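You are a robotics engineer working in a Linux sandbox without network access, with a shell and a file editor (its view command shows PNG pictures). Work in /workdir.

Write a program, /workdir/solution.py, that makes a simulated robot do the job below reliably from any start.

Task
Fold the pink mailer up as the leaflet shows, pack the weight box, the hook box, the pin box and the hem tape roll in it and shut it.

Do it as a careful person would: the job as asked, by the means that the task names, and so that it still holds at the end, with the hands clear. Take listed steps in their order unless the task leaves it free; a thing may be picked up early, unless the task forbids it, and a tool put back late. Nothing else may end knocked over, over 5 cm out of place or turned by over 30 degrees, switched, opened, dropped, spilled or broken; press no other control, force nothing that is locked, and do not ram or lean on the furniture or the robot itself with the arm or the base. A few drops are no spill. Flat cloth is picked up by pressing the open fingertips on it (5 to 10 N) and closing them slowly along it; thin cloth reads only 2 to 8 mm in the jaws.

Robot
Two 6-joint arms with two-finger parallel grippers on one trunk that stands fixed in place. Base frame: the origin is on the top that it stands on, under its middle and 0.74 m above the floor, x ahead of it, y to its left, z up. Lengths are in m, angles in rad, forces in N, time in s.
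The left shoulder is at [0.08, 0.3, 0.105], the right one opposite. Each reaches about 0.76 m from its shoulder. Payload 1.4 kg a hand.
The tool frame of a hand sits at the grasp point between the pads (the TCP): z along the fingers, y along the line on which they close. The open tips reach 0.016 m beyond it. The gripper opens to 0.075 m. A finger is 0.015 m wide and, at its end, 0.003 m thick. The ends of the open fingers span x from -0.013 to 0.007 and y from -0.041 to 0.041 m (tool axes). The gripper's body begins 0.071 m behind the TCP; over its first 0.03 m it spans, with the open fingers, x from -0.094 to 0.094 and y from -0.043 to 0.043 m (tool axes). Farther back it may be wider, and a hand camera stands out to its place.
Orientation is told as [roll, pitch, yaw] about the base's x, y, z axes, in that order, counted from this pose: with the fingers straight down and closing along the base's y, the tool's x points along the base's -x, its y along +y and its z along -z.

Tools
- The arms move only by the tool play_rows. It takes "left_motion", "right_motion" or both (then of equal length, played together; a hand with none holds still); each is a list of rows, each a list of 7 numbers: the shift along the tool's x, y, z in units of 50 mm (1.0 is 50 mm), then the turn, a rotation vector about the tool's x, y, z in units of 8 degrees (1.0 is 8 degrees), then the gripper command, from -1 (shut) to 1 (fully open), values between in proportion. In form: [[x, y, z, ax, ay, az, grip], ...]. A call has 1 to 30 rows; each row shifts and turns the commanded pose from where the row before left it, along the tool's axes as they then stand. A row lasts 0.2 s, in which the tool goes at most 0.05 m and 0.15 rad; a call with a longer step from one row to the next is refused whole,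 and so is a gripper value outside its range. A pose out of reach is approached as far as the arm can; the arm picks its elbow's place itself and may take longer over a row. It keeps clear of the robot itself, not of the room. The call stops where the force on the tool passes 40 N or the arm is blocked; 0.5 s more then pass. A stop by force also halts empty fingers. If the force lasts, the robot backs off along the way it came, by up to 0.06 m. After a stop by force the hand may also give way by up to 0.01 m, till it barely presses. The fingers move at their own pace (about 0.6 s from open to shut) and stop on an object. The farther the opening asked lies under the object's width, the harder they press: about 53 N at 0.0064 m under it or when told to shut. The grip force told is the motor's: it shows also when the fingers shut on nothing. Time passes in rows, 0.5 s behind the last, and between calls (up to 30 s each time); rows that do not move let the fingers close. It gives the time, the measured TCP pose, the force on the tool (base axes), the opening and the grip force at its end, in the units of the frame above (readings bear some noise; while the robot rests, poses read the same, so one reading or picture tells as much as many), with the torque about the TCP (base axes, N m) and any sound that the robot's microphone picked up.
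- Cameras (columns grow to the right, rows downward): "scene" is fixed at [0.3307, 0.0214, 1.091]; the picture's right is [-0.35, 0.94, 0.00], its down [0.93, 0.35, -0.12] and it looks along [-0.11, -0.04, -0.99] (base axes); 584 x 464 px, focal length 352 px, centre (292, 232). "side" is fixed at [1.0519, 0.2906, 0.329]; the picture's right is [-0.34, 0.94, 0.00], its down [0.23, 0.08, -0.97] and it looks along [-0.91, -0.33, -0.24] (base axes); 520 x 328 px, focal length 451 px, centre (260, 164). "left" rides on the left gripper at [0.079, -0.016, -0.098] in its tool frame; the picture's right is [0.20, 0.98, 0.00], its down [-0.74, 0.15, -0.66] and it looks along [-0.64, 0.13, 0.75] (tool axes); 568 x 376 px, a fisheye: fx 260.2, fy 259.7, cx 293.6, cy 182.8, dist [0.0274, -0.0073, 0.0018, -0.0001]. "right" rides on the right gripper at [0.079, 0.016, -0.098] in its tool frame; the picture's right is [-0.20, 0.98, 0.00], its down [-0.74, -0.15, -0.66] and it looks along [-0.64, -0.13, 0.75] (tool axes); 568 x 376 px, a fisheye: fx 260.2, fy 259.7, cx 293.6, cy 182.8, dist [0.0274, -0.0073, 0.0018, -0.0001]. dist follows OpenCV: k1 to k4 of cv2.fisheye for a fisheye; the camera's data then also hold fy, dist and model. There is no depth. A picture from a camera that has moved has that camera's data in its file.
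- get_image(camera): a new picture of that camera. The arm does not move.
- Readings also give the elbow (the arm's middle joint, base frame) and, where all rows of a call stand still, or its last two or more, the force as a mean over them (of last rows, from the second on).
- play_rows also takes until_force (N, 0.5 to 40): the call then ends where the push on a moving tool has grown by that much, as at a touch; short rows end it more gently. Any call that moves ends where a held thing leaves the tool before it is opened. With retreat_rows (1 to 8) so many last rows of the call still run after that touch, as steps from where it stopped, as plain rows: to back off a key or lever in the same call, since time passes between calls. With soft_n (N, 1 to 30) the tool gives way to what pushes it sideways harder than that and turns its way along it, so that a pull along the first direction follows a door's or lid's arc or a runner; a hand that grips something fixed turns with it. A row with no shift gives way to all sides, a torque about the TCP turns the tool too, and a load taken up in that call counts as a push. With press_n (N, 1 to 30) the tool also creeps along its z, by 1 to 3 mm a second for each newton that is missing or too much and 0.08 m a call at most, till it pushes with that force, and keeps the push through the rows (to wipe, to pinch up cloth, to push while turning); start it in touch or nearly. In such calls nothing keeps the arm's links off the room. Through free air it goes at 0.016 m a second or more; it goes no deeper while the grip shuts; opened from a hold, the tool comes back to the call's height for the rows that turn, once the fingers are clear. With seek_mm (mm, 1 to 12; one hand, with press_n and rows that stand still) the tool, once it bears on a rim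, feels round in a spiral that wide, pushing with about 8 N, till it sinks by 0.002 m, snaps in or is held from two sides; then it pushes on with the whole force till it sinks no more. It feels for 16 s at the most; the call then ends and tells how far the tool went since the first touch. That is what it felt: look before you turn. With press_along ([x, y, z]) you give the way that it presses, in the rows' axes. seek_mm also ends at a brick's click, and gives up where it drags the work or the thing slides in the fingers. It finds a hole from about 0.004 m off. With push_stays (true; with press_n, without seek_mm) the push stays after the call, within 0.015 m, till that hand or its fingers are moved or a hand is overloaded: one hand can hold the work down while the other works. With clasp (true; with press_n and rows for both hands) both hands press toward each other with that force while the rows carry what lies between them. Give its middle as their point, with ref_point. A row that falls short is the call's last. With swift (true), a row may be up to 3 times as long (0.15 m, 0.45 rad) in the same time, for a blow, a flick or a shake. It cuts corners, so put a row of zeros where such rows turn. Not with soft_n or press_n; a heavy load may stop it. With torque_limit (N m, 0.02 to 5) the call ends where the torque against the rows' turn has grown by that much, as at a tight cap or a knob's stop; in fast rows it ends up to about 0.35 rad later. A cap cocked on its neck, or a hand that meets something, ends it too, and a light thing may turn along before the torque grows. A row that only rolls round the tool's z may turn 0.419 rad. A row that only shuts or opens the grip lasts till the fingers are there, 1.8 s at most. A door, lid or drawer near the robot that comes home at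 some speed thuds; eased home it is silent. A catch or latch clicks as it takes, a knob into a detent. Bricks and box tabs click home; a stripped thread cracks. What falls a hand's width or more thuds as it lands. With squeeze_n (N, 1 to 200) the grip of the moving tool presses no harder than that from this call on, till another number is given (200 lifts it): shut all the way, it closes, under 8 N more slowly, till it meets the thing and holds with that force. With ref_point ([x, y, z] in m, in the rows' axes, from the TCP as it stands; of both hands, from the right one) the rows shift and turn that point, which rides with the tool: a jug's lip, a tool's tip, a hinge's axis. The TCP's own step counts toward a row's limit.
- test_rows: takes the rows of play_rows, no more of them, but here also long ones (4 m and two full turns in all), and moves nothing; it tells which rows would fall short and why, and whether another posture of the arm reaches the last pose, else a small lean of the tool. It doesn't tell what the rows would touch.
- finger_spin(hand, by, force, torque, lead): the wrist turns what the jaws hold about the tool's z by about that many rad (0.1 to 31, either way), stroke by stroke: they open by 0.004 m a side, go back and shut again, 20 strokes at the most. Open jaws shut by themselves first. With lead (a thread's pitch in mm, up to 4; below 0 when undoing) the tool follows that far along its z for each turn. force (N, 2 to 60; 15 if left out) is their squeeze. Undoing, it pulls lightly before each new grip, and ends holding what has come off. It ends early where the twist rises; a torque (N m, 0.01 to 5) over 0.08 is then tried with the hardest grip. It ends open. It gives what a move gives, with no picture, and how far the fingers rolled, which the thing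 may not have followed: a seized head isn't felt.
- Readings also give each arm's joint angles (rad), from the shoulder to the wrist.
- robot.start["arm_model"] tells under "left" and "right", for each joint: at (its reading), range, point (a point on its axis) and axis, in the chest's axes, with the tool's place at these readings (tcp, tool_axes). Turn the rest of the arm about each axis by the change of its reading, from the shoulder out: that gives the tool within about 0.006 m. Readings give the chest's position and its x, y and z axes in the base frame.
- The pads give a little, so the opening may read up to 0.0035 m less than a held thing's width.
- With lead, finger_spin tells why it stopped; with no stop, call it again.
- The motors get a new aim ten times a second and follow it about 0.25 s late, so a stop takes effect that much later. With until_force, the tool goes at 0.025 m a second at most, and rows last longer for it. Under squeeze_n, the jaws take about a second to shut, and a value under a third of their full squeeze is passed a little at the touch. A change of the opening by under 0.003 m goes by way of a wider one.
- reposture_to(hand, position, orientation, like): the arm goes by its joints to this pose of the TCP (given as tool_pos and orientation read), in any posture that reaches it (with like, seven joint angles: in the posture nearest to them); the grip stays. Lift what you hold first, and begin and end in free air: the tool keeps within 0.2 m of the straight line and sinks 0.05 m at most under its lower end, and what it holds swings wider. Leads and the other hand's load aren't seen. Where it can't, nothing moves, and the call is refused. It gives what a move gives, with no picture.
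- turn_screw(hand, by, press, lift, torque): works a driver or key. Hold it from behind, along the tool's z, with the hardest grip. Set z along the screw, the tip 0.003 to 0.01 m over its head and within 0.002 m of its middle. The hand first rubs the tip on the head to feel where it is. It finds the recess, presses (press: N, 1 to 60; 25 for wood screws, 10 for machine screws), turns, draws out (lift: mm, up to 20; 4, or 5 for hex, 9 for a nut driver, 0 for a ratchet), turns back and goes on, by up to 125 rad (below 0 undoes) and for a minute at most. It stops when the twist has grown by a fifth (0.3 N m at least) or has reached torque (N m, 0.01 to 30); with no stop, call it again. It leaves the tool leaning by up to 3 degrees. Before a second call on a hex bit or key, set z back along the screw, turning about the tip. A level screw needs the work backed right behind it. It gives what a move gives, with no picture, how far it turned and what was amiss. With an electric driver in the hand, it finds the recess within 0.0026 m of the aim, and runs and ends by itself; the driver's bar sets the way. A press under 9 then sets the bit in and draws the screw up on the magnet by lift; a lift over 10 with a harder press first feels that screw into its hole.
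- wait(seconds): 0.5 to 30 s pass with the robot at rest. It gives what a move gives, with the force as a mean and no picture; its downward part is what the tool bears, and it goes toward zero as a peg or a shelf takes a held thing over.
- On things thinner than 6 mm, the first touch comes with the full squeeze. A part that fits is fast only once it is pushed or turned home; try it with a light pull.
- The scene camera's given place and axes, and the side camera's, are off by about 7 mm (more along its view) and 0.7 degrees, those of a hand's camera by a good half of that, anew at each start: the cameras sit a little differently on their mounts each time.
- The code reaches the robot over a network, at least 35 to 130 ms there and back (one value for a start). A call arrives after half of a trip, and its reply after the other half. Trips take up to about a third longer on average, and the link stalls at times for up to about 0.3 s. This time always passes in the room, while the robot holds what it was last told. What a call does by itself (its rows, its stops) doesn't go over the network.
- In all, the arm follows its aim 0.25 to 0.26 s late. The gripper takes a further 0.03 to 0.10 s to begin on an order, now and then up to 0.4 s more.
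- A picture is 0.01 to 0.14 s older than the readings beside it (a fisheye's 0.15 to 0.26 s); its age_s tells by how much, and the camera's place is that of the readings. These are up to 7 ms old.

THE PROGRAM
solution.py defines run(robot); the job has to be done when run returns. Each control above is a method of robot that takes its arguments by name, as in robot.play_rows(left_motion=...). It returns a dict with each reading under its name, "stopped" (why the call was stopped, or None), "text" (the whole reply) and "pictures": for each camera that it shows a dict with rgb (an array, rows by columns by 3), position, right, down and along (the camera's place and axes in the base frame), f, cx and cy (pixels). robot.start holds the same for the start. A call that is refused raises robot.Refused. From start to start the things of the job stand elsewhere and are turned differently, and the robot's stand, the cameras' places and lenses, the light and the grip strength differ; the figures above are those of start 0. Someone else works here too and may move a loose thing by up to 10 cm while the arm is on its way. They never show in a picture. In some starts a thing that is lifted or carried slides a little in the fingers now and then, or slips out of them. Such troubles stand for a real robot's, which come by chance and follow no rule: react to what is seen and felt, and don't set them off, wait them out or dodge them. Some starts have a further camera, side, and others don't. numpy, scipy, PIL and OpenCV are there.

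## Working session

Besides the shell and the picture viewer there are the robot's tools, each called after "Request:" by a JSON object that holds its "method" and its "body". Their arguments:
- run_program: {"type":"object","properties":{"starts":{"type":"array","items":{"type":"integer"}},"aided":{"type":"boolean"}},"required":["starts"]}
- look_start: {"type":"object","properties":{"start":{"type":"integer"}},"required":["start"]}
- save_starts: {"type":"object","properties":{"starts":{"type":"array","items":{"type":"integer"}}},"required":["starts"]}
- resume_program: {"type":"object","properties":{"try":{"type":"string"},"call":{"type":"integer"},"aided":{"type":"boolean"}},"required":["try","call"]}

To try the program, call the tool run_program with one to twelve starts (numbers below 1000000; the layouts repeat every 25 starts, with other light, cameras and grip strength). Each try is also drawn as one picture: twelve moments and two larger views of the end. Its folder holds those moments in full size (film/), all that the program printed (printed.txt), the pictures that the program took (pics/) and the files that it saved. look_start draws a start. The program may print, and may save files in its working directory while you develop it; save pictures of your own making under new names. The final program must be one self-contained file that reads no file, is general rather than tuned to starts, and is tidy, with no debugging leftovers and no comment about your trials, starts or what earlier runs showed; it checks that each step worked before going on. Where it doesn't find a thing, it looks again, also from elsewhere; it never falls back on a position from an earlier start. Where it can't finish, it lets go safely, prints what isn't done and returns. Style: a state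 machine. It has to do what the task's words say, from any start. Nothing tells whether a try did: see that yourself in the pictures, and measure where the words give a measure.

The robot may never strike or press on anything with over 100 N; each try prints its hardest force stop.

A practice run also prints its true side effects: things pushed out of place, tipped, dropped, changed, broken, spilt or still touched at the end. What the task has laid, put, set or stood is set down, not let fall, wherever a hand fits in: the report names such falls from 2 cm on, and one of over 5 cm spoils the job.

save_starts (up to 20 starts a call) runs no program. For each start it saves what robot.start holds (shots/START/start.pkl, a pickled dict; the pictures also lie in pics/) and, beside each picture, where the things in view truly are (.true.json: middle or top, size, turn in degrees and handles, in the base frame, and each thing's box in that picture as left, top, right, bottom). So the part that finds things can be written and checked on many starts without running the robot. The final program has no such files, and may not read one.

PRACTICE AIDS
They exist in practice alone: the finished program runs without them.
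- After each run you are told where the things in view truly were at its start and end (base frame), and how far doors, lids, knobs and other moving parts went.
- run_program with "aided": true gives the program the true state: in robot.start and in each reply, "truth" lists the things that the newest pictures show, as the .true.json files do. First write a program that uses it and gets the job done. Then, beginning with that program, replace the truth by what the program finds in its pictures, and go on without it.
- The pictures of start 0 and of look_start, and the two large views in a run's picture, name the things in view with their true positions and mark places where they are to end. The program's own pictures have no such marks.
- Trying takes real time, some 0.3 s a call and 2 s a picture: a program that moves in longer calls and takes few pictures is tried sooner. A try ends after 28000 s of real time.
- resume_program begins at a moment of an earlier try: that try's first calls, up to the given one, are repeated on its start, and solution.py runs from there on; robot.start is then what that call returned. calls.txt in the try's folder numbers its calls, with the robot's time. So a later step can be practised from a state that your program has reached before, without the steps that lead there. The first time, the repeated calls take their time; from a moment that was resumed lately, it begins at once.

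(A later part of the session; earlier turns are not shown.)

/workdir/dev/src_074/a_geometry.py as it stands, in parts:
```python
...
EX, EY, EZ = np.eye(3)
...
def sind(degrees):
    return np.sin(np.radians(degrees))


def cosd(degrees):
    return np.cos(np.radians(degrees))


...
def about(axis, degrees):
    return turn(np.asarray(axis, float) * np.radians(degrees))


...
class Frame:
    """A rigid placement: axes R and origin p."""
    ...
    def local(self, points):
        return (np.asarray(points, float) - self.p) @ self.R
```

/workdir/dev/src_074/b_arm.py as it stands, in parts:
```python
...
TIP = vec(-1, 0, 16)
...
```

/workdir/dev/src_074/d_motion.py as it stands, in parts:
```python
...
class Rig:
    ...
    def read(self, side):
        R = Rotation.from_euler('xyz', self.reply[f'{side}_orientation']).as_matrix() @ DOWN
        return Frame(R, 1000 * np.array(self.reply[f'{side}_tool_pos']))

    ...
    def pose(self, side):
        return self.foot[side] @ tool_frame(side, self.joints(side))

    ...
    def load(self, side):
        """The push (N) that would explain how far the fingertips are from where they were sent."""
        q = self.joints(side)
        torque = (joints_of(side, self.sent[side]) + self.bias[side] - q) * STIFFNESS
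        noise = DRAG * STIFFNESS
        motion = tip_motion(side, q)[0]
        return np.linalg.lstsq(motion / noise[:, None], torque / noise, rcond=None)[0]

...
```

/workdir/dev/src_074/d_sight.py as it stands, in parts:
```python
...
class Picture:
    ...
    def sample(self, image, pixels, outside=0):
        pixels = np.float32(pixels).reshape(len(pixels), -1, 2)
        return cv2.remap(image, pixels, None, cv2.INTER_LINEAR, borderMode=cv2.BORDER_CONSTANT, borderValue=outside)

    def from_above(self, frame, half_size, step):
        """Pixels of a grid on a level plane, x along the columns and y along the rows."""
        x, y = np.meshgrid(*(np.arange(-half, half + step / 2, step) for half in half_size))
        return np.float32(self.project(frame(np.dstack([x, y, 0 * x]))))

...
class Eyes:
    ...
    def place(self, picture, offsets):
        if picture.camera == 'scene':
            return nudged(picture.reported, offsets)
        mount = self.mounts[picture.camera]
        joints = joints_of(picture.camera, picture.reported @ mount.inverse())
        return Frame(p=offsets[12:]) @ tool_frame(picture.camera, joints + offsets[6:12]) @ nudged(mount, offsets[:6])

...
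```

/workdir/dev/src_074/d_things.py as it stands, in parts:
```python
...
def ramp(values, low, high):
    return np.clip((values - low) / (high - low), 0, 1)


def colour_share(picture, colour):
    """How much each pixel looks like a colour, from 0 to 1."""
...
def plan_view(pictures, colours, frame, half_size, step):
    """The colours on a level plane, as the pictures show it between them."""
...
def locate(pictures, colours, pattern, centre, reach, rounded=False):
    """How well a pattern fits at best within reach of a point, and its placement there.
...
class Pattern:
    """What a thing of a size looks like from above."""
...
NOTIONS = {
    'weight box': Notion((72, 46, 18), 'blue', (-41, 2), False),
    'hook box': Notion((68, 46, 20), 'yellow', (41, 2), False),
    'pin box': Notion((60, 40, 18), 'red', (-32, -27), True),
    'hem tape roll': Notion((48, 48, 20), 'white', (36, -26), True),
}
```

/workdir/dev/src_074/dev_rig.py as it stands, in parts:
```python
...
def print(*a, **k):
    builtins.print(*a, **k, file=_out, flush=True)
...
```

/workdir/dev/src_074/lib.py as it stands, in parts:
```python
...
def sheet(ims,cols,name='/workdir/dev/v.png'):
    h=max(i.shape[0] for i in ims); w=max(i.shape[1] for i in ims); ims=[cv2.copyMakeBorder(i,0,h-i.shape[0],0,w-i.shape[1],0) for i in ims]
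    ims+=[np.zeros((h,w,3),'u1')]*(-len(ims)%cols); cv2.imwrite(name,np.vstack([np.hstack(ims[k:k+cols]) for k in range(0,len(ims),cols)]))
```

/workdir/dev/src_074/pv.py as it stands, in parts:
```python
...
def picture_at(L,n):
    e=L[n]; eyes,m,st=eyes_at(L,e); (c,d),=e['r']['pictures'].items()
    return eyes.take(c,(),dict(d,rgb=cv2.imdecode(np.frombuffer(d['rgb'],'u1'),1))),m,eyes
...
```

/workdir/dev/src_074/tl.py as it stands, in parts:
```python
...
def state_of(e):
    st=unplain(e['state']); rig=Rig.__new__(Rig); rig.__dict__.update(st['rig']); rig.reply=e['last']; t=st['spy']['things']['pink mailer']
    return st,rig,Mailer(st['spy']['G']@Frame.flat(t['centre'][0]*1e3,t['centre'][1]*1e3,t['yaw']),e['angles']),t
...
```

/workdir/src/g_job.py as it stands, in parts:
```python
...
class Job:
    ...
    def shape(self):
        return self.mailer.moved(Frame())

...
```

```bash
cd /workdir/src; cat d_things.py; diff ../dev/src_073/d_things.py d_things.py; sed -n '/set the box near/,$p' ../runs/074_start126/out.txt | cut -c1-200 | head -30; ls ../runs/074_start126/pics | sed -n '/^31[0-9]/p;/^32[0-9]/p;/^33[0-9]/p' | grep png | tr '\n' ' '; ls /tmp/*.py
```

```text
# ---------------------------------------------------------------- seeing the table and the things on it

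TRAY_SIZE, TRAY_FLOOR, TRAY_RIM = (205, 160), 5.0, 9.0
MAT_MARGIN = 13.0


def ramp(values, low, high):
    return np.clip((values - low) / (high - low), 0, 1)


def colour_share(picture, colour):
    """How much each pixel looks like a colour, from 0 to 1."""
    bright = picture.rgb.max(2) + 8
    red, green, blue = cv2.split(picture.rgb / bright[..., None])
    tests = {'green': lambda: ramp(green - np.maximum(red, blue), 0, 0.08),
             'wood': lambda: ramp(green - blue, 0.08, 0.16) * ramp(red - green, 0.04, 0.12),
             'blue': lambda: ramp(blue - np.maximum(red, 0.8 * green), 0.08, 0.22),
             'yellow': lambda: ramp(green - blue, 0.3, 0.45) * ramp(red - green, -0.1, -0.03),
             'red': lambda: ramp(red - green, 0.33, 0.48) * ramp(green - blue, 0.25, 0.15),
             'white': lambda: ramp(blue, 0.57, 0.69) * ramp(np.minimum(red, green), 0.76, 0.82) * ramp(bright, 80, 130),
             'shaded white': lambda: ramp(blue, 0.47, 0.58) * ramp(green, 0.65, 0.72) * ramp(red - green, -0.02, 0.04)}
    return np.float32(tests[colour]())


def plan_view(pictures, colours, frame, half_size, step):
    """The colours on a level plane, as the pictures show it between them."""
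    total, count = 0, 1e-6
    for picture in pictures:
        pixels = picture.from_above(frame, half_size, step)
        seen = picture.sample(np.float32(~picture.covered), pixels)[..., None]
        total = total + seen * np.dstack([picture.sample(colour_share(picture, colour), pixels) for colour in colours])
        count = count + seen
    return np.float32(total / count)


def locate(pictures, colours, pattern, centre, reach, rounded=False):
    """How well a pattern fits at best within reach of a point, and its placement there.

    The pattern gives, for points (x, y) and the line of sight's slant, a list of regions with the weight of each colour.
    """
    half = max(pattern.size) * 0.6 + 22
    frame, yaws = Frame(p=centre), np.arange(0, 360, 10)
    for step in (max(pattern.size) / 36, max(pattern.size) / 100):
        count = int(half / step)
        plan = plan_view(pictures, colours, frame, [(count + int(reach / step)) * step] * 2, step)
        y, x = np.mgrid[-count:count + 1, -count:count + 1] * step
        best, sight = (-np.inf,), frame.p - pictures[0].place.p
        for yaw in yaws[:1] if rounded else yaws:
            regions = pattern(x * cosd(yaw) + y * sind(yaw), y * cosd(yaw) - x * sind(yaw), sight @ about(EZ, yaw) / -sight[2])
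            stamp = sum(region[..., None] / region.sum() * vec(*weights) for region, weights in regions)
            _, score, _, corner = cv2.minMaxLoc(cv2.matchTemplate(plan, np.float32(stamp), cv2.TM_CCORR))
            best = max(best, (score, yaw, *corner))
        frame = Frame(p=frame(np.r_[(vec(*best[2:]) - int(reach / step)) * step, 0]))
        reach, yaws = 7 * step, best[1] + np.add.outer((0, 180), np.arange(-8, 8.1, 1)).ravel()
    return best[0], Frame(about(EZ, best[1]), frame.p)


class Pattern:
    """What a thing of a size looks like from above."""

    def __init__(self, kind, size):
        self.kind, self.size, self.height = kind, size[:2], size[2] if kind in ('label', 'underside') else 0

    def __call__(self, x, y, slant):
        length, width = self.size
        beyond = np.min([np.maximum(np.abs(x + depth * slant[0]) - length / 2, np.abs(y + depth * slant[1]) - width / 2)
                         for depth in np.linspace(0, self.height, 5)], 0)
        inside, around = beyond < 0, (beyond > 1) & (beyond < 9)
        if self.kind == 'tray':
            return [(inside & (beyond > -12), (0.3, -0.3)), (inside, (0.2, -0.5)), (around, (-0.3, 0.5))]
        if self.kind == 'ring':
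            radius = np.hypot(x, y) / length
            return [((radius > 0.27) & (radius < 0.49), (1,)), (radius < 0.22, (-0.6,)),
                    ((radius > 0.52) & (radius < 0.68), (-0.6,))]
        if self.kind == 'underside':
            return [(inside, (0.8, -0.5)), (around, (-0.8, 0))]
        label = (np.abs(x) < 0.43 * length) & (y > -0.41 * width) & (y < 0.19 * width)
        return [(label, (-0.4, 0.6)), (inside & ~label, (0.7, -0.3)), (around, (-0.2, -0.1))]


def find_tray(pictures, near, reach, least=0.45):
    """The tray as a block, with room for what lies on it."""
    score, frame = locate(pictures, ('wood', 'green'), Pattern('tray', TRAY_SIZE), near + EZ * TRAY_RIM, reach)
    if score < least:
        raise Trouble('the tray is not to be seen')
    return Frame.flat(*frame.p[:2], frame.yaw), -np.r_[TRAY_SIZE, 200] / 2, np.r_[TRAY_SIZE, 52] / 2


def find_edge(pictures, blank):
    """The table's edge in front of the blank, as a frame whose y axis points onto the table."""
    frame, step = blank @ Frame(p=(0, -260, 0)), 2.0
    green = plan_view(pictures, ['green'], frame, (260, 120), step)[::-1, :, 0]
    rows = np.cumsum(green - 0.5, 0).argmax(0)
    points = np.column_stack([np.arange(len(rows)) * step - 260, 120 - (rows + 0.5) * step])[rows > 0]
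    offsets = points[:, 1] - np.arange(-0.2, 0.2, 0.01)[:, None] * points[:, 0]
    lines = (np.abs(offsets[:, ::8, None] - offsets[:, None]) < 3).reshape(-1, len(points))
    if len(points) < 80 or lines.sum(1).max() < 80:
        raise Trouble('the table\'s edge is not to be seen')
    slope, offset = np.polyfit(*points[lines[lines.sum(1).argmax()]].T, 1)
    return frame @ Frame.flat(0, offset - MAT_MARGIN, np.degrees(np.arctan(slope)))


class Notion:
    """A thing to pack: its size and colour, its place in the box and whether the fingers close along its length."""

    def __init__(self, size, colour, place, lengthwise):
        self.size, self.colour, self.place, self.lengthwise = vec(*size), colour, Frame(p=(*place, CARD)), lengthwise
        self.width = size[0] if lengthwise else size[1]
        self.wide, self.shut = min(FULL_GAP, self.width + 24), self.width - 10
        self.round = size[0] == size[1]

    def find(self, pictures, near, reach):
        """Its placement, with the origin under its middle, if it shows within reach of a point on what it stands on."""
        top = near + EZ * self.size[2]
        face, best = 'ring' if self.round else 'label', (0.0, None)
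        for kind, white, least in [(face, 'white', 0.48), (face, 'shaded white', 0.58), ('underside', 'white', 0.66)]:
            if best[0] < 0.35 and not (self.round and kind != face):
                colours = [white] if self.round else [self.colour, white]
                score, frame = locate(pictures, colours, Pattern(kind, self.size), top, reach, self.round)
                best = max(best, (score - least, Frame(p=-EZ * self.size[2]) @ frame), key=lambda pair: pair[0])
        self.score = best[0]  #DEV
        return best[1]

    def block(self, frame):
        return frame, self.size * [-0.5, -0.5, 0], self.size * [0.5, 0.5, 1]

    def outline(self):
        """Points round its underside, in its own frame."""
        return np.array([(x, y, 0) for x in (-0.5, 0, 0.5) for y in (-0.5, 0, 0.5)]) * self.size

    def grips(self):
        """Hand poses in the thing's own frame."""
        cameras = (90, -90) if self.lengthwise else (0, 180)
        return [at_tip(lean(camera, tilt, camera), vec(0, 0, self.size[2] - 11))
                for camera in cameras for tilt in (-36, -24, -12, 0, 12)]


NOTIONS = {
    'weight box': Notion((72, 46, 18), 'blue', (-41, 2), False),
    'hook box': Notion((68, 46, 20), 'yellow', (41, 2), False),
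    'pin box': Notion((60, 40, 18), 'red', (-32, -27), True),
    'hem tape roll': Notion((48, 48, 20), 'white', (36, -26), True),
}
22c22,23
<              'white': lambda: ramp(blue, 0.57, 0.69) * ramp(np.minimum(red, green), 0.76, 0.82) * ramp(bright, 80, 130)}
---
>              'white': lambda: ramp(blue, 0.57, 0.69) * ramp(np.minimum(red, green), 0.76, 0.82) * ramp(bright, 80, 130),
>              'shaded white': lambda: ramp(blue, 0.47, 0.58) * ramp(green, 0.65, 0.72) * ramp(red - green, -0.02, 0.04)}
82,84c83,86
< def find_tray(pictures):
<     score, frame = locate(pictures, ('wood', 'green'), Pattern('tray', TRAY_SIZE), vec(250, 0, TRAY_RIM), 650)
<     if score < 0.45:
---
> def find_tray(pictures, near, reach, least=0.45):
>     """The tray as a block, with room for what lies on it."""
>     score, frame = locate(pictures, ('wood', 'green'), Pattern('tray', TRAY_SIZE), near + EZ * TRAY_RIM, reach)
>     if score < least:
86c88
<     return Frame.flat(*frame.p[:2], frame.yaw)
---
>     return Frame.flat(*frame.p[:2], frame.yaw), -np.r_[TRAY_SIZE, 200] / 2, np.r_[TRAY_SIZE, 52] / 2
115,121c117,124
<         colours = ['white'] if self.round else [self.colour, 'white']
<         for kind in ['ring'] if self.round else ['label', 'underside']:
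<             score, frame = locate(pictures, colours, Pattern(kind, self.size), top, reach, self.round)
<             self.score = score  #DEV
<             if score > (0.62 if kind == 'underside' else 0.48):
<                 return Frame(p=-EZ * self.size[2]) @ frame
<         return None
---
>         face, best = 'ring' if self.round else 'label', (0.0, None)
>         for kind, white, least in [(face, 'white', 0.48), (face, 'shaded white', 0.58), ('underside', 'white', 0.66)]:
>             if best[0] < 0.35 and not (self.round and kind != face):
>                 colours = [white] if self.round else [self.colour, white]
>                 score, frame = locate(pictures, colours, Pattern(kind, self.size), top, reach, self.round)
>                 best = max(best, (score - least, Frame(p=-EZ * self.size[2]) @ frame), key=lambda pair: pair[0])
>         self.score = best[0]  #DEV
>         return best[1]
set the box near the tray
   @ 9 316 508
    spot 317 weight box scene [98.9 -5.7] 0.07 tilt 0 [-99. 200.   5.]
    spot 317 pin box scene [ 91.9 -78. ] 0.03 tilt 0 [-167.  162.    5.]
    spot 317 hem tape roll scene [-3.9  1.2] 0.47 tilt 0 [-217.  250.    5.]
   station 1 36 [255. -20.] 240 [0, 1, 5, 1, 21]
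   handle [-60.0, 20.0, 40.0]
   way 6
   legs 0.0 [('left', '30>90 c-90', [-94.0, -25.0, 32.0], 11)]
  [322 t=520] {'lwt': 10, 'liw': -11} [245, -26] -121.0 tilt 0 
  [326 t=523] {'lwt': 10, 'liw': -10} [245, -26] -121.0 tilt 0 
pack the weight box
   @ 10 326 523
   grip weight box 1.0 0>0 c-122
   grip weight box 1.0 0>0 c-122
    spot 329 weight box left [99.1 -0.3] 0.01 tilt 0 [-307.  -24.    5.]
   seen [-0.3  5.4  0. ] 0 0.01
   carry 51 [48, 59, 59, 45, 45, 45, 45, 45, 59, 73, 87, 87, 101, 101, 101, 88]
  [334 t=543] {'lwt': 10, 'rwt': 9, 'liw': -10, 'riw': -9} [245, -26] -121.0 tilt 0 
    spot 337 weight box left False 0.0 tilt 0 [-306.  -27.    5.]
pack the hook box
   @ 11 337 549
   grip hook box 2.0 12>57 c-123
   grip hook box 2.0 12>57 c-123
    spot 340 hook box left False 0.0 tilt 0 [-41.   3.   3.]
   in ['pack', 'transfer', 'transfer', 'approach']
  the hook box is no longer where it was
  [350 t=572] {'lwt': 10, 'rwt': 9} [245, -26] -121.0 tilt 0 
pack the hook box
   @ 11 350 572
314_scene.png 315_right.png 334_scene.png 335_left.png 336_right.png 337_scene.png /tmp/aa.py
/tmp/c1.py
/tmp/chk.py
/tmp/col.py
/tmp/cr.py
/tmp/cs.py
/tmp/dbg.py
/tmp/e.py
/tmp/e1.py
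/tmp/e2.py
/tmp/e3.py
/tmp/e4.py
/tmp/e5.py
/tmp/e6.py
/tmp/e7.py
/tmp/e8.py
/tmp/ed.py
/tmp/ed1.py
/tmp/ed2.py
/tmp/f1.py
/tmp/final.py
/tmp/final0.py
/tmp/he.py
/tmp/it.py
/tmp/r1.py
/tmp/r2.py
/tmp/r3.py
/tmp/r4.py
/tmp/r5.py
/tmp/r6.py
/tmp/s1.py
/tmp/s2.py
/tmp/s3.py
/tmp/s4.py
/tmp/sh.py
/tmp/sp.py
/tmp/st.py
/tmp/sub.py
/tmp/sur.py
/tmp/sur2.py
/tmp/te2.py
/tmp/tr2.py
/tmp/tray.py
/tmp/ts.py
/tmp/wg.py
```

```bash
cd /workdir/src; sed -n '/fold up the front/,$p' ../runs/074_start136/out.txt | cut -c1-330 | head -70
```

```text
fold up the front wall
   @ 1 44 71
   stroke left 1 0 0 12>-150 c89 | 12>-90 c89
   press 28 28 24>-59 c19
   stroke right 386 0 0 7 6 3 1 5 96 137 11 9 1 0 0 60>119 c152 | 60>119 c-179 | 60>119 c-162 | 60>74 c-142 | 60>89 c-145 | 48>89 c-159 | 48>71 c-161
   ! 76 stopped in row 18 (right hand): the arm was blocked (hand on something outside); the commanded pose is now the measured one ['stopped in row 18 (right hand): the arm was blocked (hand on something outside); the commanded pose is now the measured one']
   in ['fold_wall', 'run', 'move', 'play']
  the arm was held up: stopped in row 18 (right hand): the arm was blocked (hand on something outside); the commanded pose is now the measured one
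  [87 t=126]  [224, 84] 90.0 tilt 0 fw=127 lfe=-34 rfe=-34
  [92 t=135] {'fw': 40} [228, 59] 85.0 tilt 0 fw=86
fold up the back wall
   @ 2 92 135
   station 58 83 [215. -15.] 230 [20, 53]
   way 5
   legs 1.0 [('left', '4>90 c0', [-50.0, -67.0, 36.0], 24)]
  [95 t=146] {'lfe': -10, 'fw': 39} [228, 59] 85.0 tilt 0 
   in ['bring', 'take_hold']
  the fingers missed the front wall
  [102 t=154]  [245, 58] 88.0 tilt 0 fw=69 lfe=-27
fold up the back wall
   @ 2 106 158
   station 48 37 [215. -35.] 245 [25, 3]
   way 9
   legs 60.0 [('left', '30>173 c2', [-50.0, -67.0, 36.0], 21), ('left', '16>165 c-178', [-50.0, -67.0, 36.0], 6)]
  [114 t=178]  [246, 56] 88.0 tilt 0 fw=85
   press 12 12 24>-84 c50
   stroke right 38 0 0 0 1 1 2 3 1 1 5 8 0 0 0 60>80 c143 | 60>95 c144 | 60>95 c165 | 60>110 c-174 | 60>125 c-141 | 60>125 c-154 | 60>110 c-161 | 48>101 c178
  [154 t=246]  [217, -31] -114.0 tilt 0 bw=75 lid=-25
fold in the right front ear
   @ 3 154 246
   station 7 23 [240.   5.] 305 [9, 0]
   way 4
   legs 0.0 [('left', '30>6 c177', [-50.0, -67.0, 36.0], 11)]
   stroke right 9 0 0 0 0 0 0 0 0 1 0 0 36>79 c141 | 36>102 c115 | 36>124 c109
  [176 t=281]  [241, 11] -55.0 tilt 0 rfe=94
fold in the right back ear
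   @ 4 179 288
   station 52 46 [210. -35.] 285 [36, 0]
   way 5
   legs 0.0 [('left', '30>6 c177', [-50.0, -67.0, 36.0], 5)]
  [183 t=296]  [214, -27] -74.0 tilt 0 bw=71
   stroke right 36 1 2 2 1 1 0 0 3 4 0 0 48>123 c177 | 48>123 c149 | 48>105 c153 | 48>87 c151 | 48>69 c147 | 48>51 c158 | 48>51 c178 | 48>51 c-154 | 48>51 c-119
   ! 184 None ['right hand out of reach, approached as far as the arm can: row 17 (row 17: joint 4 at its end (1 is at the shoulder); short by 0.01 m and 0.122 rad)']
   in ['fold_ear', 'enter', 'go', 'travel', 'play']
  the arm was held up: row 17 (row 17: joint 4 at its end (1 is at the shoulder); short by 0.01 m and 0.122 rad)
fold in the right back ear
   @ 4 196 315
   station 53 48 [213.8 -32.3] 286 [36, 13]
   legs 13.0 [('left', '30>6 c177', [-50.0, -67.0, 36.0], 1)]
   stroke right 36 1 2 2 1 1 0 0 2 3 0 0 48>123 c176 | 48>123 c149 | 48>105 c152 | 48>87 c151 | 48>69 c147 | 48>51 c158 | 48>51 c178 | 48>51 c-154 | 48>51 c-119
fold in the right back ear
   @ 4 214 349
   station 52 46 [212.7 -33.5] 285 [33, 13]
   legs 13.0 [('left', '30>6 c177', [-50.0, -67.0, 36.0], 1)]
   stroke right 35 0 2 2 1 1 0 0 0 0 0 0 48>123 c176 | 48>123 c148 | 48>105 c152 | 48>87 c151 | 48>69 c146 | 48>51 c157 | 48>51 c-154 | 48>51 c-119 | 36>37 c-118
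LEFT ['fold in the right back ear']
  [224 t=375] END [213, -28] -74.0 tilt 0 fw=85 bw=71 lid=-25 lfe=-28 rfe=94 rbe=3
     [('weig', [-498, 90, 14], 0), ('hook', [-596, 115, 15], 0), ('pin ', [-517, 14, 14], 0), ('hem ', [-616, 38, 15], 0)]
```

```bash
cd /workdir/src; cat /tmp/cs.py; cat /tmp/sp.py; python3 - <<'EOF'
from PIL import Image
import glob
fs=sorted(glob.glob('/workdir/runs/074_start126/pics/*.png'));print([f.split('/')[-1] for f in fs][-40:])
EOF
python3 tl.py 074_136 183 224 bw,rbe,lid r | cut -c1-170
```

```text
import sys,glob,cv2,numpy as np,os
run=glob.glob(f'/workdir/runs/{sys.argv[1]}')[0]; a,b=map(int,sys.argv[2:4]); cams=sys.argv[4].split(',') if len(sys.argv)>4 else ['scene']
step=int(sys.argv[5]) if len(sys.argv)>5 else 1
fs=[f for f in sorted(glob.glob(run+'/pics/*.png')) if a<=int(os.path.basename(f).split('_')[0])<=b and os.path.basename(f)[:-4].split('_')[1] in cams][::step]
ims=[]
for f in fs:
    im=cv2.imread(f)
    if "scene" in f:
        import json; d=json.load(open(f[:-3]+"json")); v=np.array([.22,-.03,0])-d["position"]; u=[np.dot(v,d[k]) for k in ("right","down","along")]; im=cv2.getRectSubPix(im,(360,270),(d["cx"]+d["f"]*u[0]/u[2],d["cy"]+d["f"]*u[1]/u[2]))
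    im=cv2.resize(im,(400,300) if len(fs)<=12 else (320,240),interpolation=cv2.INTER_AREA); cv2.putText(im,os.path.basename(f)[:-4],(4,16),0,.55,(0,255,255),2); ims.append(im)
c=4 if len(fs)<=12 else 5
while len(ims)%c: ims.append(0*ims[0])
cv2.imwrite('/tmp/cs.png',np.vstack([np.hstack(ims[i:i+c]) for i in range(0,len(ims),c)])); print(len(fs))
import sys; args=sys.argv[1:]; sys.argv=['x']; __name__='x'; exec(open('/workdir/src/pv.py').read())
import re
for run in args:
    L=load(run); out=[]
    for e in L:
        if e['name']!='get_image': continue
        st,rig,m,t=state_of(e); c=next(iter(e['r']['pictures']))
        if not(10<=st['spy']['number']<=14 and c=='left' or e['n'] in range(40,47) and c=='scene' and not out): continue
        p=None
        for name,N in NOTIONS.items():
            th=st['spy']['things'].get(name)
            if not th: continue
            P=st['spy']['G'](np.array(th['centre'])*1e3); tip=rig.pose('left')(TIP)
            if P[2]>20 or th['tilt']>5 or c!='scene' and np.linalg.norm((P-tip)[:2])>60: continue
            if p is None: p,_,_=picture_at(L,e['n'])
            top=np.r_[P[:2]+(20,-15),P[2]+N.size[2]/2]; r=[]
            face='ring' if N.round else 'label'
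            for kind,white in [(face,'white'),(face,'shaded white')]+[('underside','white')]*(not N.round):
                s,f=locate([p],[white] if N.round else [N.colour,white],Pattern(kind,N.size),top,330 if c=='scene' else 120,N.round); r.append((round(s,2),int(np.linalg.norm((f.p-P)[:2]))))
            out.append((e['n'],c,name[:4],'in' if (abs(m.frame.local(P)[:2])<(98,64)).all() else '',r))
    n=0
    for o in out:
        r=o[4]; best=max((s-l,d) for (s,d),l in zip(r,(.48,.58,.66)))
        if r[0][0]>.73 and r[0][1]<12: n+=1; continue
        if best[0]<0 and o[3]: continue
        print(run,*o,'MISS' if best[0]<0 else 'WRONG' if best[1]>12 else '')
    print(run,n,'plain of',len(out))
['337_scene.png', '340_scene.png', '341_left.png', '342_right.png', '344_scene.png', '345_left.png', '346_right.png', '349_left.png', '353_scene.png', '354_left.png', '357_left.png', '360_left.png', '363_scene.png', '364_left.png', '365_right.png', '368_scene.png', '369_left.png', '370_right.png', '373_left.png', '375_left.png', '378_scene.png', '379_left.png', '380_right.png', '383_scene.png', '384_left.png', '385_right.png', '387_left.png', '389_left.png', '392_scene.png', '393_left.png', '394_right.png', '397_scene.png', '398_left.png', '399_right.png', '400_scene.png', '401_left.png', '402_right.png', '403_scene.png', '404_left.png', '405_right.png']
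184 215 -34 -75  bw=71? lid=-25? rbe=-1 | r 185 87 70 (87 -26 118) F 65 27 46 g0  
185 215 -34 -75  bw=71? lid=-25? rbe=-1 | r 185 87 70 (-15 16 -15) F -8 1 -3 g0  
186 215 -34 -75  bw=71? lid=-25? rbe=-1 | r 185 87 70 (-15 16 -15) F -8 1 -3 g0  
187 215 -34 -75  bw=71? lid=-25? rbe=-1 | r 184 87 70 (-14 16 -14) F -7 2 -2 g24  
188 215 -34 -75  bw=71? lid=-25? rbe=-1 | r 216 99 103 (-46 4 -47) F -26 -2 -23 g24  
192 215 -34 -75  bw=71 lid=-25 rbe=-1 | r 213 102 105 (-11 13 -13) F -3 3 -1 g24  
193 215 -34 -75  bw=71? lid=-25? rbe=-1 | r 281 44 203 (-77 68 -114) F -31 33 -96 g24  
197 215 -34 -75  bw=71? lid=-25? rbe=-1 | r 282 44 203 (-10 17 -15) F -4 11 -18 g24  
198 215 -34 -75  bw=71 lid=-25 rbe=-1? | r 282 44 203 (-10 17 -15) F -4 11 -18 g24  
201 215 -35 -75  bw=71 lid=-25? rbe=-1? | r 281 44 203 (-10 17 -15) F -5 11 -18 g24  
202 215 -34 -75  bw=70 lid=-25? rbe=-1? | r 282 44 203 (-10 17 -15) F -5 11 -18 g24  
206 215 -34 -75  bw=70? lid=-25? rbe=1 | r 151 79 28 (120 -18 161) F 88 30 63 g0  
209 214 -35 -75  bw=71 lid=-25? rbe=2 | r 71 45 45 (61 55 -27) F -9 -19 -51 g0  
210 214 -35 -75  bw=71 lid=-25? rbe=2 | r 71 45 45 (-16 12 -8) F -14 22 -25 g0  
211 214 -35 -75  bw=71 lid=-25? rbe=2 | r 91 29 93 (-36 28 -56) F -39 69 -74 g0  
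215 214 -35 -75  bw=71? lid=-25? rbe=2 | r 154 73 30 (-77 -26 60) F -101 -39 -141 g0  
218 214 -35 -75  bw=71 lid=-25? rbe=3 | r 77 31 49 (58 64 -30) F 6 -45 -11 g0  
219 214 -35 -75  bw=71 lid=-25? rbe=3 | r 69 47 46 (-5 -3 -6) F -20 35 -51 g0  
220 214 -35 -75  bw=71 lid=-25? rbe=3 | r 69 47 46 (-12 9 -9) F -4 10 -16 g0  
221 214 -35 -75  bw=71 lid=-25? rbe=3 | r 92 27 92 (-36 29 -55) F -14 39 -51 g0  
```

```bash
cd /workdir/runs/074_start126/pics; python3 - <<'EOF'
import cv2,numpy as np
a=cv2.imread('337_scene.png'); b=cv2.imread('349_left.png'); c=cv2.imread('357_left.png')
a=cv2.resize(a[200:420,320:540],(660,660),interpolation=cv2.INTER_CUBIC); b=cv2.resize(b,(997,660),interpolation=cv2.INTER_CUBIC)
cv2.imwrite('/tmp/cs.png',np.hstack([a,b]))
EOF
cat /workdir/src/tl.py; cat /workdir/src/pv.py /workdir/src/lib.py
```

```text
"""tl.py RUN_START a b [creases]: per call, true angles and the fingertips in the mailer's frame."""
exec(open('/workdir/src/lib.py').read())
exec(open('/workdir/src/dev_rig.py').read().split("class Spy")[0].replace("_out = open('out.txt', 'w')","_out=sys.stdout"))
def load(run): return pickle.load(open(glob.glob(f'/workdir/runs/{run.replace("_","_start")}/log.pkl')[0],'rb'))
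def state_of(e):
    st=unplain(e['state']); rig=Rig.__new__(Rig); rig.__dict__.update(st['rig']); rig.reply=e['last']; t=st['spy']['things']['pink mailer']
    return st,rig,Mailer(st['spy']['G']@Frame.flat(t['centre'][0]*1e3,t['centre'][1]*1e3,t['yaw']),e['angles']),t
if __name__=='__main__':
    L=load(sys.argv[1]); a,b=map(int,sys.argv[2:4]); names=sys.argv[4].split(','); sides=[s for s in SIDES if s[0] in (sys.argv[5:] or ['lr'])[0]]
    I=lambda v:' '.join('%d'%round(x) for x in v)
    for e in L:
        if a<=e['n']<=b and e['name'] not in('get_image','start'):
            st,rig,m,t=state_of(e); F=m.frame
            print(e['n'],I([*F.p[:2],F.yaw]),'t%d'%t['tilt'] if t['tilt'] else '',' '.join(f"{SHORT[n]}={e['angles'][n]:.0f}"+'?'*(n not in e['fresh']) for n in CREASES if SHORT[n] in names),
              *[f"| {s[0]} {I(F.local(rig.pose(s)(TIP)))} ({I(F.R.T@rig.lag(s))}) F {I(F.R.T@rig.load(s))} g{rig.gap(s):.0f}" for s in sides],e['r'].get('heard','') , 'STOP'*bool(e['r'].get('stopped')))
"""pv.py RUN_START n n ...: pictures with the true mailer drawn on them."""
__name__='x'; exec(open('/workdir/src/tl.py').read())
def eyes_at(L,e):
    st,rig,m,t=state_of(e); rig.robot=Still(L[0]['r']); eyes=Eyes.__new__(Eyes); eyes.__dict__.update(st['eyes']); eyes.rig=rig
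    if 'lenses' not in L[0]: L[0]['lenses']={s:Picture(s,L[0]['r']['pictures'][s]) for s in SIDES}
    eyes.lenses=L[0]['lenses']; return eyes,m,st
def picture_at(L,n):
    e=L[n]; eyes,m,st=eyes_at(L,e); (c,d),=e['r']['pictures'].items()
    return eyes.take(c,(),dict(d,rgb=cv2.imdecode(np.frombuffer(d['rgb'],'u1'),1))),m,eyes
if sys.argv[0].endswith('pv.py'):
    L=load(sys.argv[1]); ims=[]
    for n in sys.argv[2:]:
        p,m,_=picture_at(L,int(n)); ims.append(draw(p,m))
    sheet(ims,min(3,len(ims)))
import glob,pickle,time,json,sys
for f in sorted(glob.glob('/workdir/src/[a-z]_*.py')): exec(compile(open(f).read(),f,'exec'))
np.set_printoptions(precision=1,suppress=True,linewidth=200)
class Still:
    Refused=Exception
    def __init__(s,start): s.start=start
def truth_of(n):
    return {t['name']:t for f in glob.glob(f'/workdir/shots/{n}/pics/*.true.json') for t in json.load(open(f))['things']}
def draw(pic,mailer,scale=1,extra=None):
    im=pic.rgb.astype('u1')[...,::-1].copy(); im[pic.hidden]=im[pic.hidden]*.6+[60,0,0]
    im=cv2.resize(im,None,fx=scale,fy=scale,interpolation=cv2.INTER_CUBIC)
    for m,c in ((extra,(0,255,0)),(mailer,(0,255,255))):
        if m is not None:
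            for o in np.split(np.int32(np.round(((pic.project(card_rims(m))+.5)*scale-.5)*16)),RIM_ENDS): cv2.polylines(im,[o],True,c,1,cv2.LINE_AA,4)
    return im
def sheet(ims,cols,name='/workdir/dev/v.png'):
    h=max(i.shape[0] for i in ims); w=max(i.shape[1] for i in ims); ims=[cv2.copyMakeBorder(i,0,h-i.shape[0],0,w-i.shape[1],0) for i in ims]
    ims+=[np.zeros((h,w,3),'u1')]*(-len(ims)%cols); cv2.imwrite(name,np.vstack([np.hstack(ims[k:k+cols]) for k in range(0,len(ims),cols)]))
```

View /tmp/cs.png

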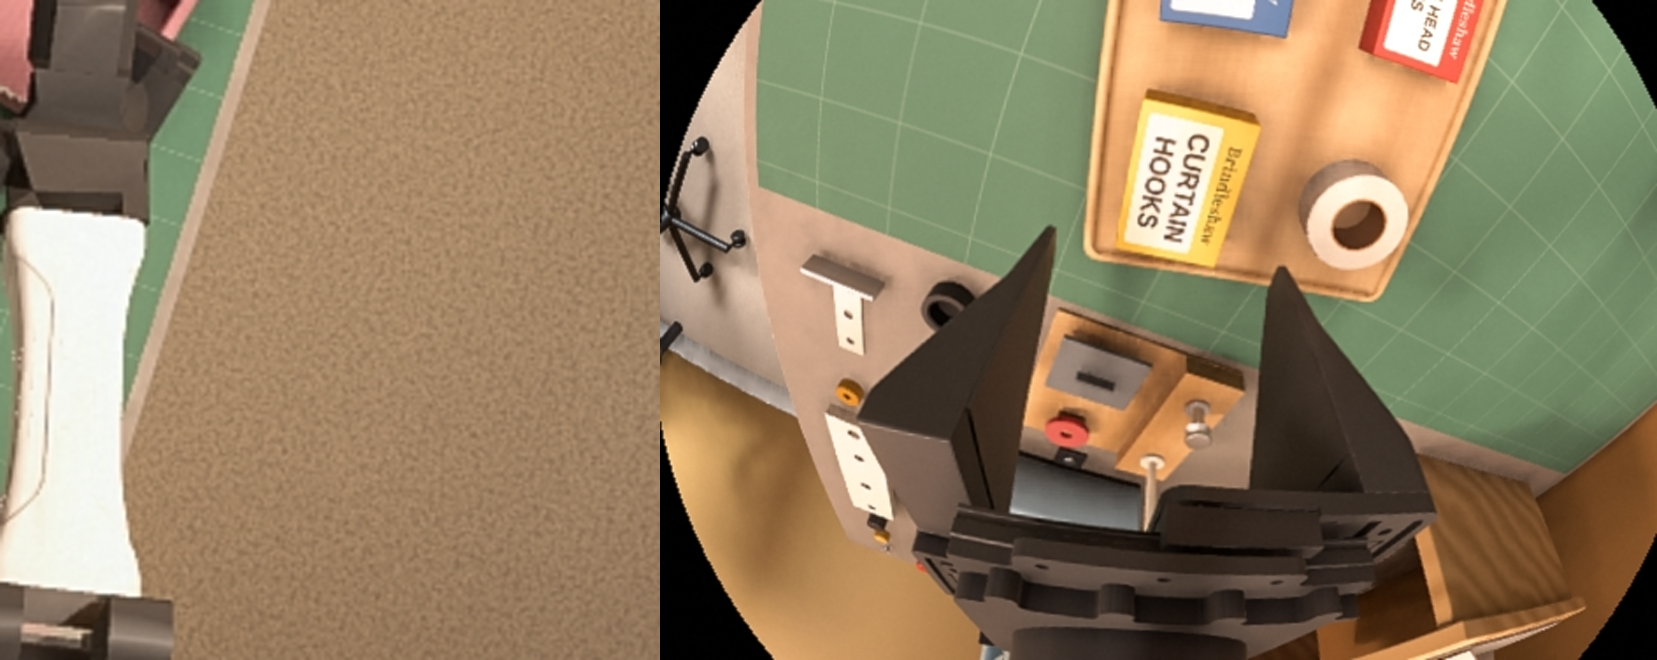

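```bash
cd /workdir/src; cat > /tmp/sq.py <<'EOF'
import sys; args=sys.argv[1:]; sys.argv=['x']; __name__='x'; exec(open('/workdir/src/pv.py').read())
rows=[]
for run in args:
    L=load(run); seen9=0; seen0=0
    for e in L:
        if e['name']!='get_image': continue
        st,rig,m,t=state_of(e); c=next(iter(e['r']['pictures'])); k=st['spy']['number']
        if c=='scene' and k==9 and not seen9: seen9=1
        elif c=='scene' and e['n'] in range(40,47) and not seen0: seen0=1
        elif not(10<=k<=14 and c=='left'): continue
        p=None; tip=rig.pose('left')(TIP)
        for name,N in NOTIONS.items():
            th=st['spy']['things'].get(name)
            if not th or N.round: continue
            P=st['spy']['G'](np.array(th['centre'])*1e3)
            if P[2]>20 or th['tilt']>5 or c!='scene' and np.linalg.norm((P-tip)[:2])>130: continue
            if p is None: p,_,_=picture_at(L,e['n'])
            top=np.r_[P[:2],P[2]+N.size[2]/2]
            s,f=locate([p],[N.colour,'white'],Pattern('label',N.size),top,16)
            for other,M in NOTIONS.items():
                if M.round: continue
                half=60; step=.7; count=int(half/step)
                plan=plan_view([p],[M.colour,'white','shaded white'],Frame(p=f.p),[count*step]*2,step)
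                y,x=np.mgrid[-count:count+1,-count:count+1]*step; yaw=f.yaw; sight=f.p-p.place.p
                plan=plan[:x.shape[0],:x.shape[1]]; x=x[:plan.shape[0],:plan.shape[1]]; y=y[:plan.shape[0],:plan.shape[1]]
                regs=Pattern('label',M.size)(x*cosd(yaw)+y*sind(yaw),y*cosd(yaw)-x*sind(yaw),sight@about(EZ,yaw)/-sight[2])
                rows.append((run,e['n'],c,name,other,bool((abs(m.frame.local(P)[:2])<(98,64)).all()),np.linalg.norm((P-tip)[:2]),np.array([plan[r].mean(0) for r,_ in regs])))
pickle.dump(rows,open(f'/tmp/sq_{args[0]}.pkl','wb'))
EOF
ls ../runs | grep -E '^07[34]' | sed 's/start//' > /tmp/rl; (OMP_NUM_THREADS=1 python3 /tmp/sq.py $(grep ^073 /tmp/rl) & OMP_NUM_THREADS=1 python3 /tmp/sq.py $(grep ^074 /tmp/rl); wait); ls /tmp/sq_*
```

```text
/tmp/sq_073_100.pkl
/tmp/sq_074_100.pkl
```

```bash
cd /workdir/src; cat > /tmp/sr.py <<'EOF'
import pickle,glob,numpy as np
np.set_printoptions(precision=2,suppress=True,linewidth=200)
R=sum([pickle.load(open(f,'rb')) for f in glob.glob('/tmp/sq_*.pkl')],[])
for cam in('scene','left'):
  for other in('weight box','hook box','pin box'):
    T=[r for r in R if r[2]==cam and r[4]==other and r[3]==other and not r[5] and (cam=='scene' or r[6]<60)]
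    F=[r for r in R if r[2]==cam and r[4]==other and r[3]!=other and not r[5]]
    print(cam,other,len(T),len(F))
    for nm,S,ps in(('true',T,(5,15,50)),('false',F,(50,95,100))):
        A=np.array([r[7] for r in S])
        print('  ',nm,'label col',np.percentile(A[:,0,0],ps),'white',np.percentile(A[:,0,1],ps),'| rim col',np.percentile(A[:,1,0],ps),'white',np.percentile(A[:,1,1],ps),'| around col',np.percentile(A[:,2,0],ps))
    for W in ([(-.4,.6),(.7,-.3),(-.2,-.1)],[(-.5,.35),(.95,-.3),(-.35,-.1)],[(-.5,.3),(1,-.2),(-.4,-.1)]):
        sc=lambda S,w:np.array([(r[7][:,[0,w]]*W).sum() for r in S])
        print('    ',W,'true',np.sort(sc(T,1))[:7],np.median(sc(T,1)).round(2),'false',np.sort(sc(F,1))[-3:],np.sort(sc(F,2))[-2:])
EOF
python3 /tmp/sr.py
```

```text
scene weight box 45 90
   true label col [0. 0. 0.] white [0.02 0.19 0.9 ] | rim col [0.   0.07 0.33] white [0.   0.07 0.3 ] | around col [0. 0. 0.]
   false label col [0. 0. 0.] white [0.73 0.96 0.97] | rim col [0. 0. 0.] white [0.01 0.11 0.12] | around col [0. 0. 0.]
     [(-0.4, 0.6), (0.7, -0.3), (-0.2, -0.1)] true [0.   0.   0.   0.09 0.1  0.11 0.14] 0.65 false [0.55 0.55 0.55] [0.55 0.55]
     [(-0.5, 0.35), (0.95, -0.3), (-0.35, -0.1)] true [0.   0.   0.   0.05 0.06 0.09 0.13] 0.5 false [0.31 0.31 0.31] [0.31 0.31]
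     [(-0.5, 0.3), (1, -0.2), (-0.4, -0.1)] true [0.   0.   0.   0.05 0.06 0.09 0.14] 0.51 false [0.27 0.27 0.27] [0.27 0.27]
scene hook box 45 90
   true label col [0. 0. 0.] white [0.49 0.71 0.91] | rim col [0.17 0.42 0.54] white [0.02 0.02 0.07] | around col [0.01 0.01 0.03]
   false label col [0.   0.02 0.11] white [0.76 1.   1.  ] | rim col [0.   0.   0.01] white [0.   0.45 0.6 ] | around col [0.   0.02 0.04]
     [(-0.4, 0.6), (0.7, -0.3), (-0.2, -0.1)] true [0.03 0.4  0.46 0.49 0.51 0.79 0.79] 0.91 false [0.48 0.48 0.49] [0.48 0.48]
     [(-0.5, 0.35), (0.95, -0.3), (-0.35, -0.1)] true [0.01 0.28 0.36 0.42 0.44 0.64 0.68] 0.82 false [0.28 0.28 0.28] [0.27 0.28]
     [(-0.5, 0.3), (1, -0.2), (-0.4, -0.1)] true [0.01 0.26 0.34 0.42 0.44 0.62 0.66] 0.81 false [0.24 0.24 0.24] [0.23 0.24]
scene pin box 45 90
   true label col [0.   0.   0.01] white [0.   0.08 0.9 ] | rim col [0.14 0.27 0.54] white [0.   0.   0.04] | around col [0.   0.   0.01]
   false label col [0.   0.01 0.28] white [0.91 1.   1.  ] | rim col [0.   0.02 0.34] white [0.36 0.61 0.82] | around col [0.   0.02 0.18]
     [(-0.4, 0.6), (0.7, -0.3), (-0.2, -0.1)] true [0.02 0.03 0.04 0.13 0.13 0.15 0.18] 0.89 false [0.51 0.51 0.51] [0.5 0.5]
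     [(-0.5, 0.35), (0.95, -0.3), (-0.35, -0.1)] true [0.02 0.03 0.06 0.15 0.17 0.18 0.21] 0.8 false [0.27 0.27 0.27] [0.25 0.25]
     [(-0.5, 0.3), (1, -0.2), (-0.4, -0.1)] true [0.02 0.03 0.06 0.15 0.17 0.19 0.21] 0.78 false [0.24 0.24 0.25] [0.23 0.24]
left weight box 30 121
   true label col [0.   0.   0.01] white [0.79 0.83 0.87] | rim col [0.04 0.18 0.47] white [0.15 0.16 0.2 ] | around col [0. 0. 0.]
   false label col [0. 0. 0.] white [0.65 0.92 0.98] | rim col [0. 0. 0.] white [0.   0.04 0.38] | around col [0.   0.   0.08]
     [(-0.4, 0.6), (0.7, -0.3), (-0.2, -0.1)] true [0.44 0.44 0.44 0.44 0.44 0.71 0.71] 0.8 false [0.54 0.55 0.55] [0.54 0.54]
     [(-0.5, 0.35), (0.95, -0.3), (-0.35, -0.1)] true [0.23 0.23 0.23 0.23 0.23 0.62 0.62] 0.69 false [0.31 0.31 0.32] [0.31 0.31]
     [(-0.5, 0.3), (1, -0.2), (-0.4, -0.1)] true [0.21 0.21 0.21 0.21 0.21 0.61 0.62] 0.7 false [0.26 0.27 0.27] [0.27 0.27]
left hook box 23 109
   true label col [0.   0.   0.01] white [0.64 0.72 0.86] | rim col [0.56 0.59 0.66] white [0.   0.   0.01] | around col [0. 0. 0.]
   false label col [0.   0.   0.01] white [0.7  0.94 0.99] | rim col [0. 0. 0.] white [0.   0.26 0.39] | around col [0.   0.   0.03]
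     [(-0.4, 0.6), (0.7, -0.3), (-0.2, -0.1)] true [0.61 0.83 0.86 0.87 0.89 0.9  0.9 ] 0.94 false [0.49 0.5  0.51] [0.51 0.54]
     [(-0.5, 0.35), (0.95, -0.3), (-0.35, -0.1)] true [0.69 0.81 0.82 0.83 0.85 0.85 0.85] 0.88 false [0.27 0.27 0.27] [0.28 0.29]
     [(-0.5, 0.3), (1, -0.2), (-0.4, -0.1)] true [0.7  0.79 0.81 0.83 0.83 0.84 0.84] 0.87 false [0.23 0.24 0.24] [0.24 0.26]
left pin box 28 82
   true label col [0.   0.   0.01] white [0.   0.02 0.89] | rim col [0.   0.03 0.68] white [0. 0. 0.] | around col [0. 0. 0.]
   false label col [0. 0. 0.] white [0.84 0.99 1.  ] | rim col [0. 0. 0.] white [0.2  0.44 0.48] | around col [0.   0.   0.03]
     [(-0.4, 0.6), (0.7, -0.3), (-0.2, -0.1)] true [0.   0.   0.   0.   0.   0.7  0.75] 0.97 false [0.54 0.54 0.55] [0.54 0.55]
     [(-0.5, 0.35), (0.95, -0.3), (-0.35, -0.1)] true [0.   0.   0.   0.   0.   0.8  0.82] 0.93 false [0.29 0.29 0.31] [0.3 0.3]
     [(-0.5, 0.3), (1, -0.2), (-0.4, -0.1)] true [0.   0.   0.   0.   0.   0.81 0.81] 0.92 false [0.26 0.26 0.27] [0.26 0.26]
```

```bash
cd /workdir/src; cat > /tmp/sr.py <<'EOF'
import pickle,glob,numpy as np
np.set_printoptions(precision=2,suppress=True,linewidth=200)
R=sum([pickle.load(open(f,'rb')) for f in glob.glob('/tmp/sq_*.pkl')],[])
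W=[(-.5,.3),(1,-.2),(-.4,-.1)]
for r in R:
    s=(r[7][:,:2]*W).sum()
    if r[3]==r[4] and not r[5] and (r[2]=='scene' or r[6]<60) and s<.5 and r[7][0,1]>.3: print(r[:4],round(s,2),r[7][:,:2].ravel())
print([ (r[3][:4],round((r[7][:,:2]*W).sum(),2)) for r in R if r[3]==r[4] and r[5] and r[6]<60 and (r[7][:,:2]*W).sum()<.5])
EOF
python3 /tmp/sr.py
```

```text
('074_100', 45, 'scene', 'weight box') 0.32 [0.   0.99 0.15 0.57 0.   0.06]
('074_100', 304, 'scene', 'weight box') 0.28 [0.03 0.97 0.09 0.36 0.01 0.16]
('074_117', 335, 'scene', 'hook box') 0.34 [0.   0.71 0.14 0.03 0.01 0.03]
('074_118', 45, 'scene', 'weight box') 0.42 [0.   0.97 0.23 0.45 0.   0.06]
('074_118', 345, 'scene', 'hook box') 0.44 [0.   0.47 0.31 0.02 0.02 0.  ]
('074_126', 317, 'scene', 'pin box') 0.42 [0.06 0.36 0.36 0.02 0.04 0.01]
('074_126', 349, 'left', 'weight box') 0.21 [0.02 0.88 0.05 0.23 0.02 0.42]
('074_126', 364, 'left', 'weight box') 0.21 [0.01 0.87 0.04 0.2  0.03 0.4 ]
('074_126', 378, 'left', 'weight box') 0.21 [0.02 0.88 0.04 0.21 0.02 0.43]
('074_126', 381, 'left', 'weight box') 0.21 [0.02 0.87 0.04 0.19 0.02 0.42]
('074_126', 384, 'left', 'weight box') 0.21 [0.01 0.86 0.04 0.19 0.02 0.41]
('074_132', 296, 'scene', 'weight box') 0.44 [0.   0.97 0.22 0.34 0.   0.02]
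('074_136', 44, 'scene', 'weight box') 0.2 [0.06 0.66 0.05 0.07 0.   0.01]
('074_137', 45, 'scene', 'weight box') 0.33 [0.01 0.99 0.13 0.38 0.01 0.16]
('074_137', 366, 'scene', 'weight box') 0.34 [0.01 0.99 0.15 0.41 0.01 0.12]
('073_100', 45, 'scene', 'weight box') 0.32 [0.   0.99 0.15 0.57 0.   0.06]
('073_100', 328, 'scene', 'weight box') 0.46 [0.   1.   0.25 0.42 0.   0.02]
('073_113', 299, 'scene', 'weight box') 0.28 [0.   0.96 0.06 0.3  0.   0.07]
('073_114', 43, 'scene', 'weight box') 0.23 [0.03 0.41 0.15 0.13 0.   0.01]
('073_114', 43, 'scene', 'pin box') 0.47 [0.   0.5  0.32 0.03 0.   0.  ]
('073_116', 44, 'scene', 'weight box') 0.48 [0.   0.75 0.33 0.34 0.   0.02]
('073_116', 333, 'scene', 'weight box') 0.48 [0.   0.75 0.32 0.33 0.   0.01]
('073_117', 328, 'scene', 'hook box') 0.26 [0.   0.58 0.1  0.03 0.01 0.02]
('073_118', 45, 'scene', 'weight box') 0.42 [0.   0.97 0.23 0.45 0.   0.06]
('073_118', 335, 'scene', 'hook box') 0.42 [0.   0.43 0.3  0.02 0.02 0.  ]
[('hook', np.float64(0.24)), ('hook', np.float64(0.17)), ('hook', np.float64(0.26)), ('weig', np.float64(0.36)), ('pin ', np.float64(0.49)), ('hook', np.float64(0.27)), ('weig', np.float64(0.45)), ('weig', np.float64(0.42)), ('hook', np.float64(0.29)), ('hook', np.float64(0.21)), ('weig', np.float64(0.49)), ('weig', np.float64(0.06)), ('hook', np.float64(0.29)), ('hook', np.float64(0.27)), ('hook', np.float64(0.23)), ('weig', np.float64(0.48)), ('hook', np.float64(0.09)), ('weig', np.float64(0.37)), ('weig', np.float64(0.11)), ('pin ', np.float64(0.49)), ('weig', np.float64(0.13)), ('weig', np.float64(0.21)), ('hook', np.float64(0.27)), ('weig', np.float64(0.25)), ('hook', np.float64(0.43)), ('weig', np.float64(0.34)), ('weig', np.float64(0.5)), ('hook', np.float64(0.24)), ('hook', np.float64(0.32)), ('weig',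 np.float64(0.43))]
```

```bash
cd /workdir/src; cat > /tmp/ss.py <<'EOF'
import sys; sys.argv=['x']; __name__='x'; exec(open('/workdir/src/pv.py').read())
ims=[]
for run,n in (('074_126',349),('074_126',317),('074_100',45),('074_137',45),('073_113',299)):
    L=load(run); e=L[n]; st,rig,m,t=state_of(e); p,_,_=picture_at(L,n); th=st['spy']['things']['weight box']; P=st['spy']['G'](np.array(th['centre'])*1e3)
    px=p.from_above(Frame(p=P+EZ*9),[70,70],.5); im=p.sample(p.rgb,px); b=p.sample(colour_share(p,'blue'),px)
    bright=p.rgb.max(2)+8; r,g,bl=cv2.split(p.rgb/bright[...,None]); b2=p.sample(np.float32(ramp(bl-np.maximum(r,.8*g),-.02,.12)),px)
    ims.append(np.vstack([im[...,::-1].astype('u1'),np.dstack([b*255]*3).astype('u1'),np.dstack([b2*255]*3).astype('u1')]))
sheet(ims,5)
EOF
python3 /tmp/ss.py
```

```text
(no output)
```

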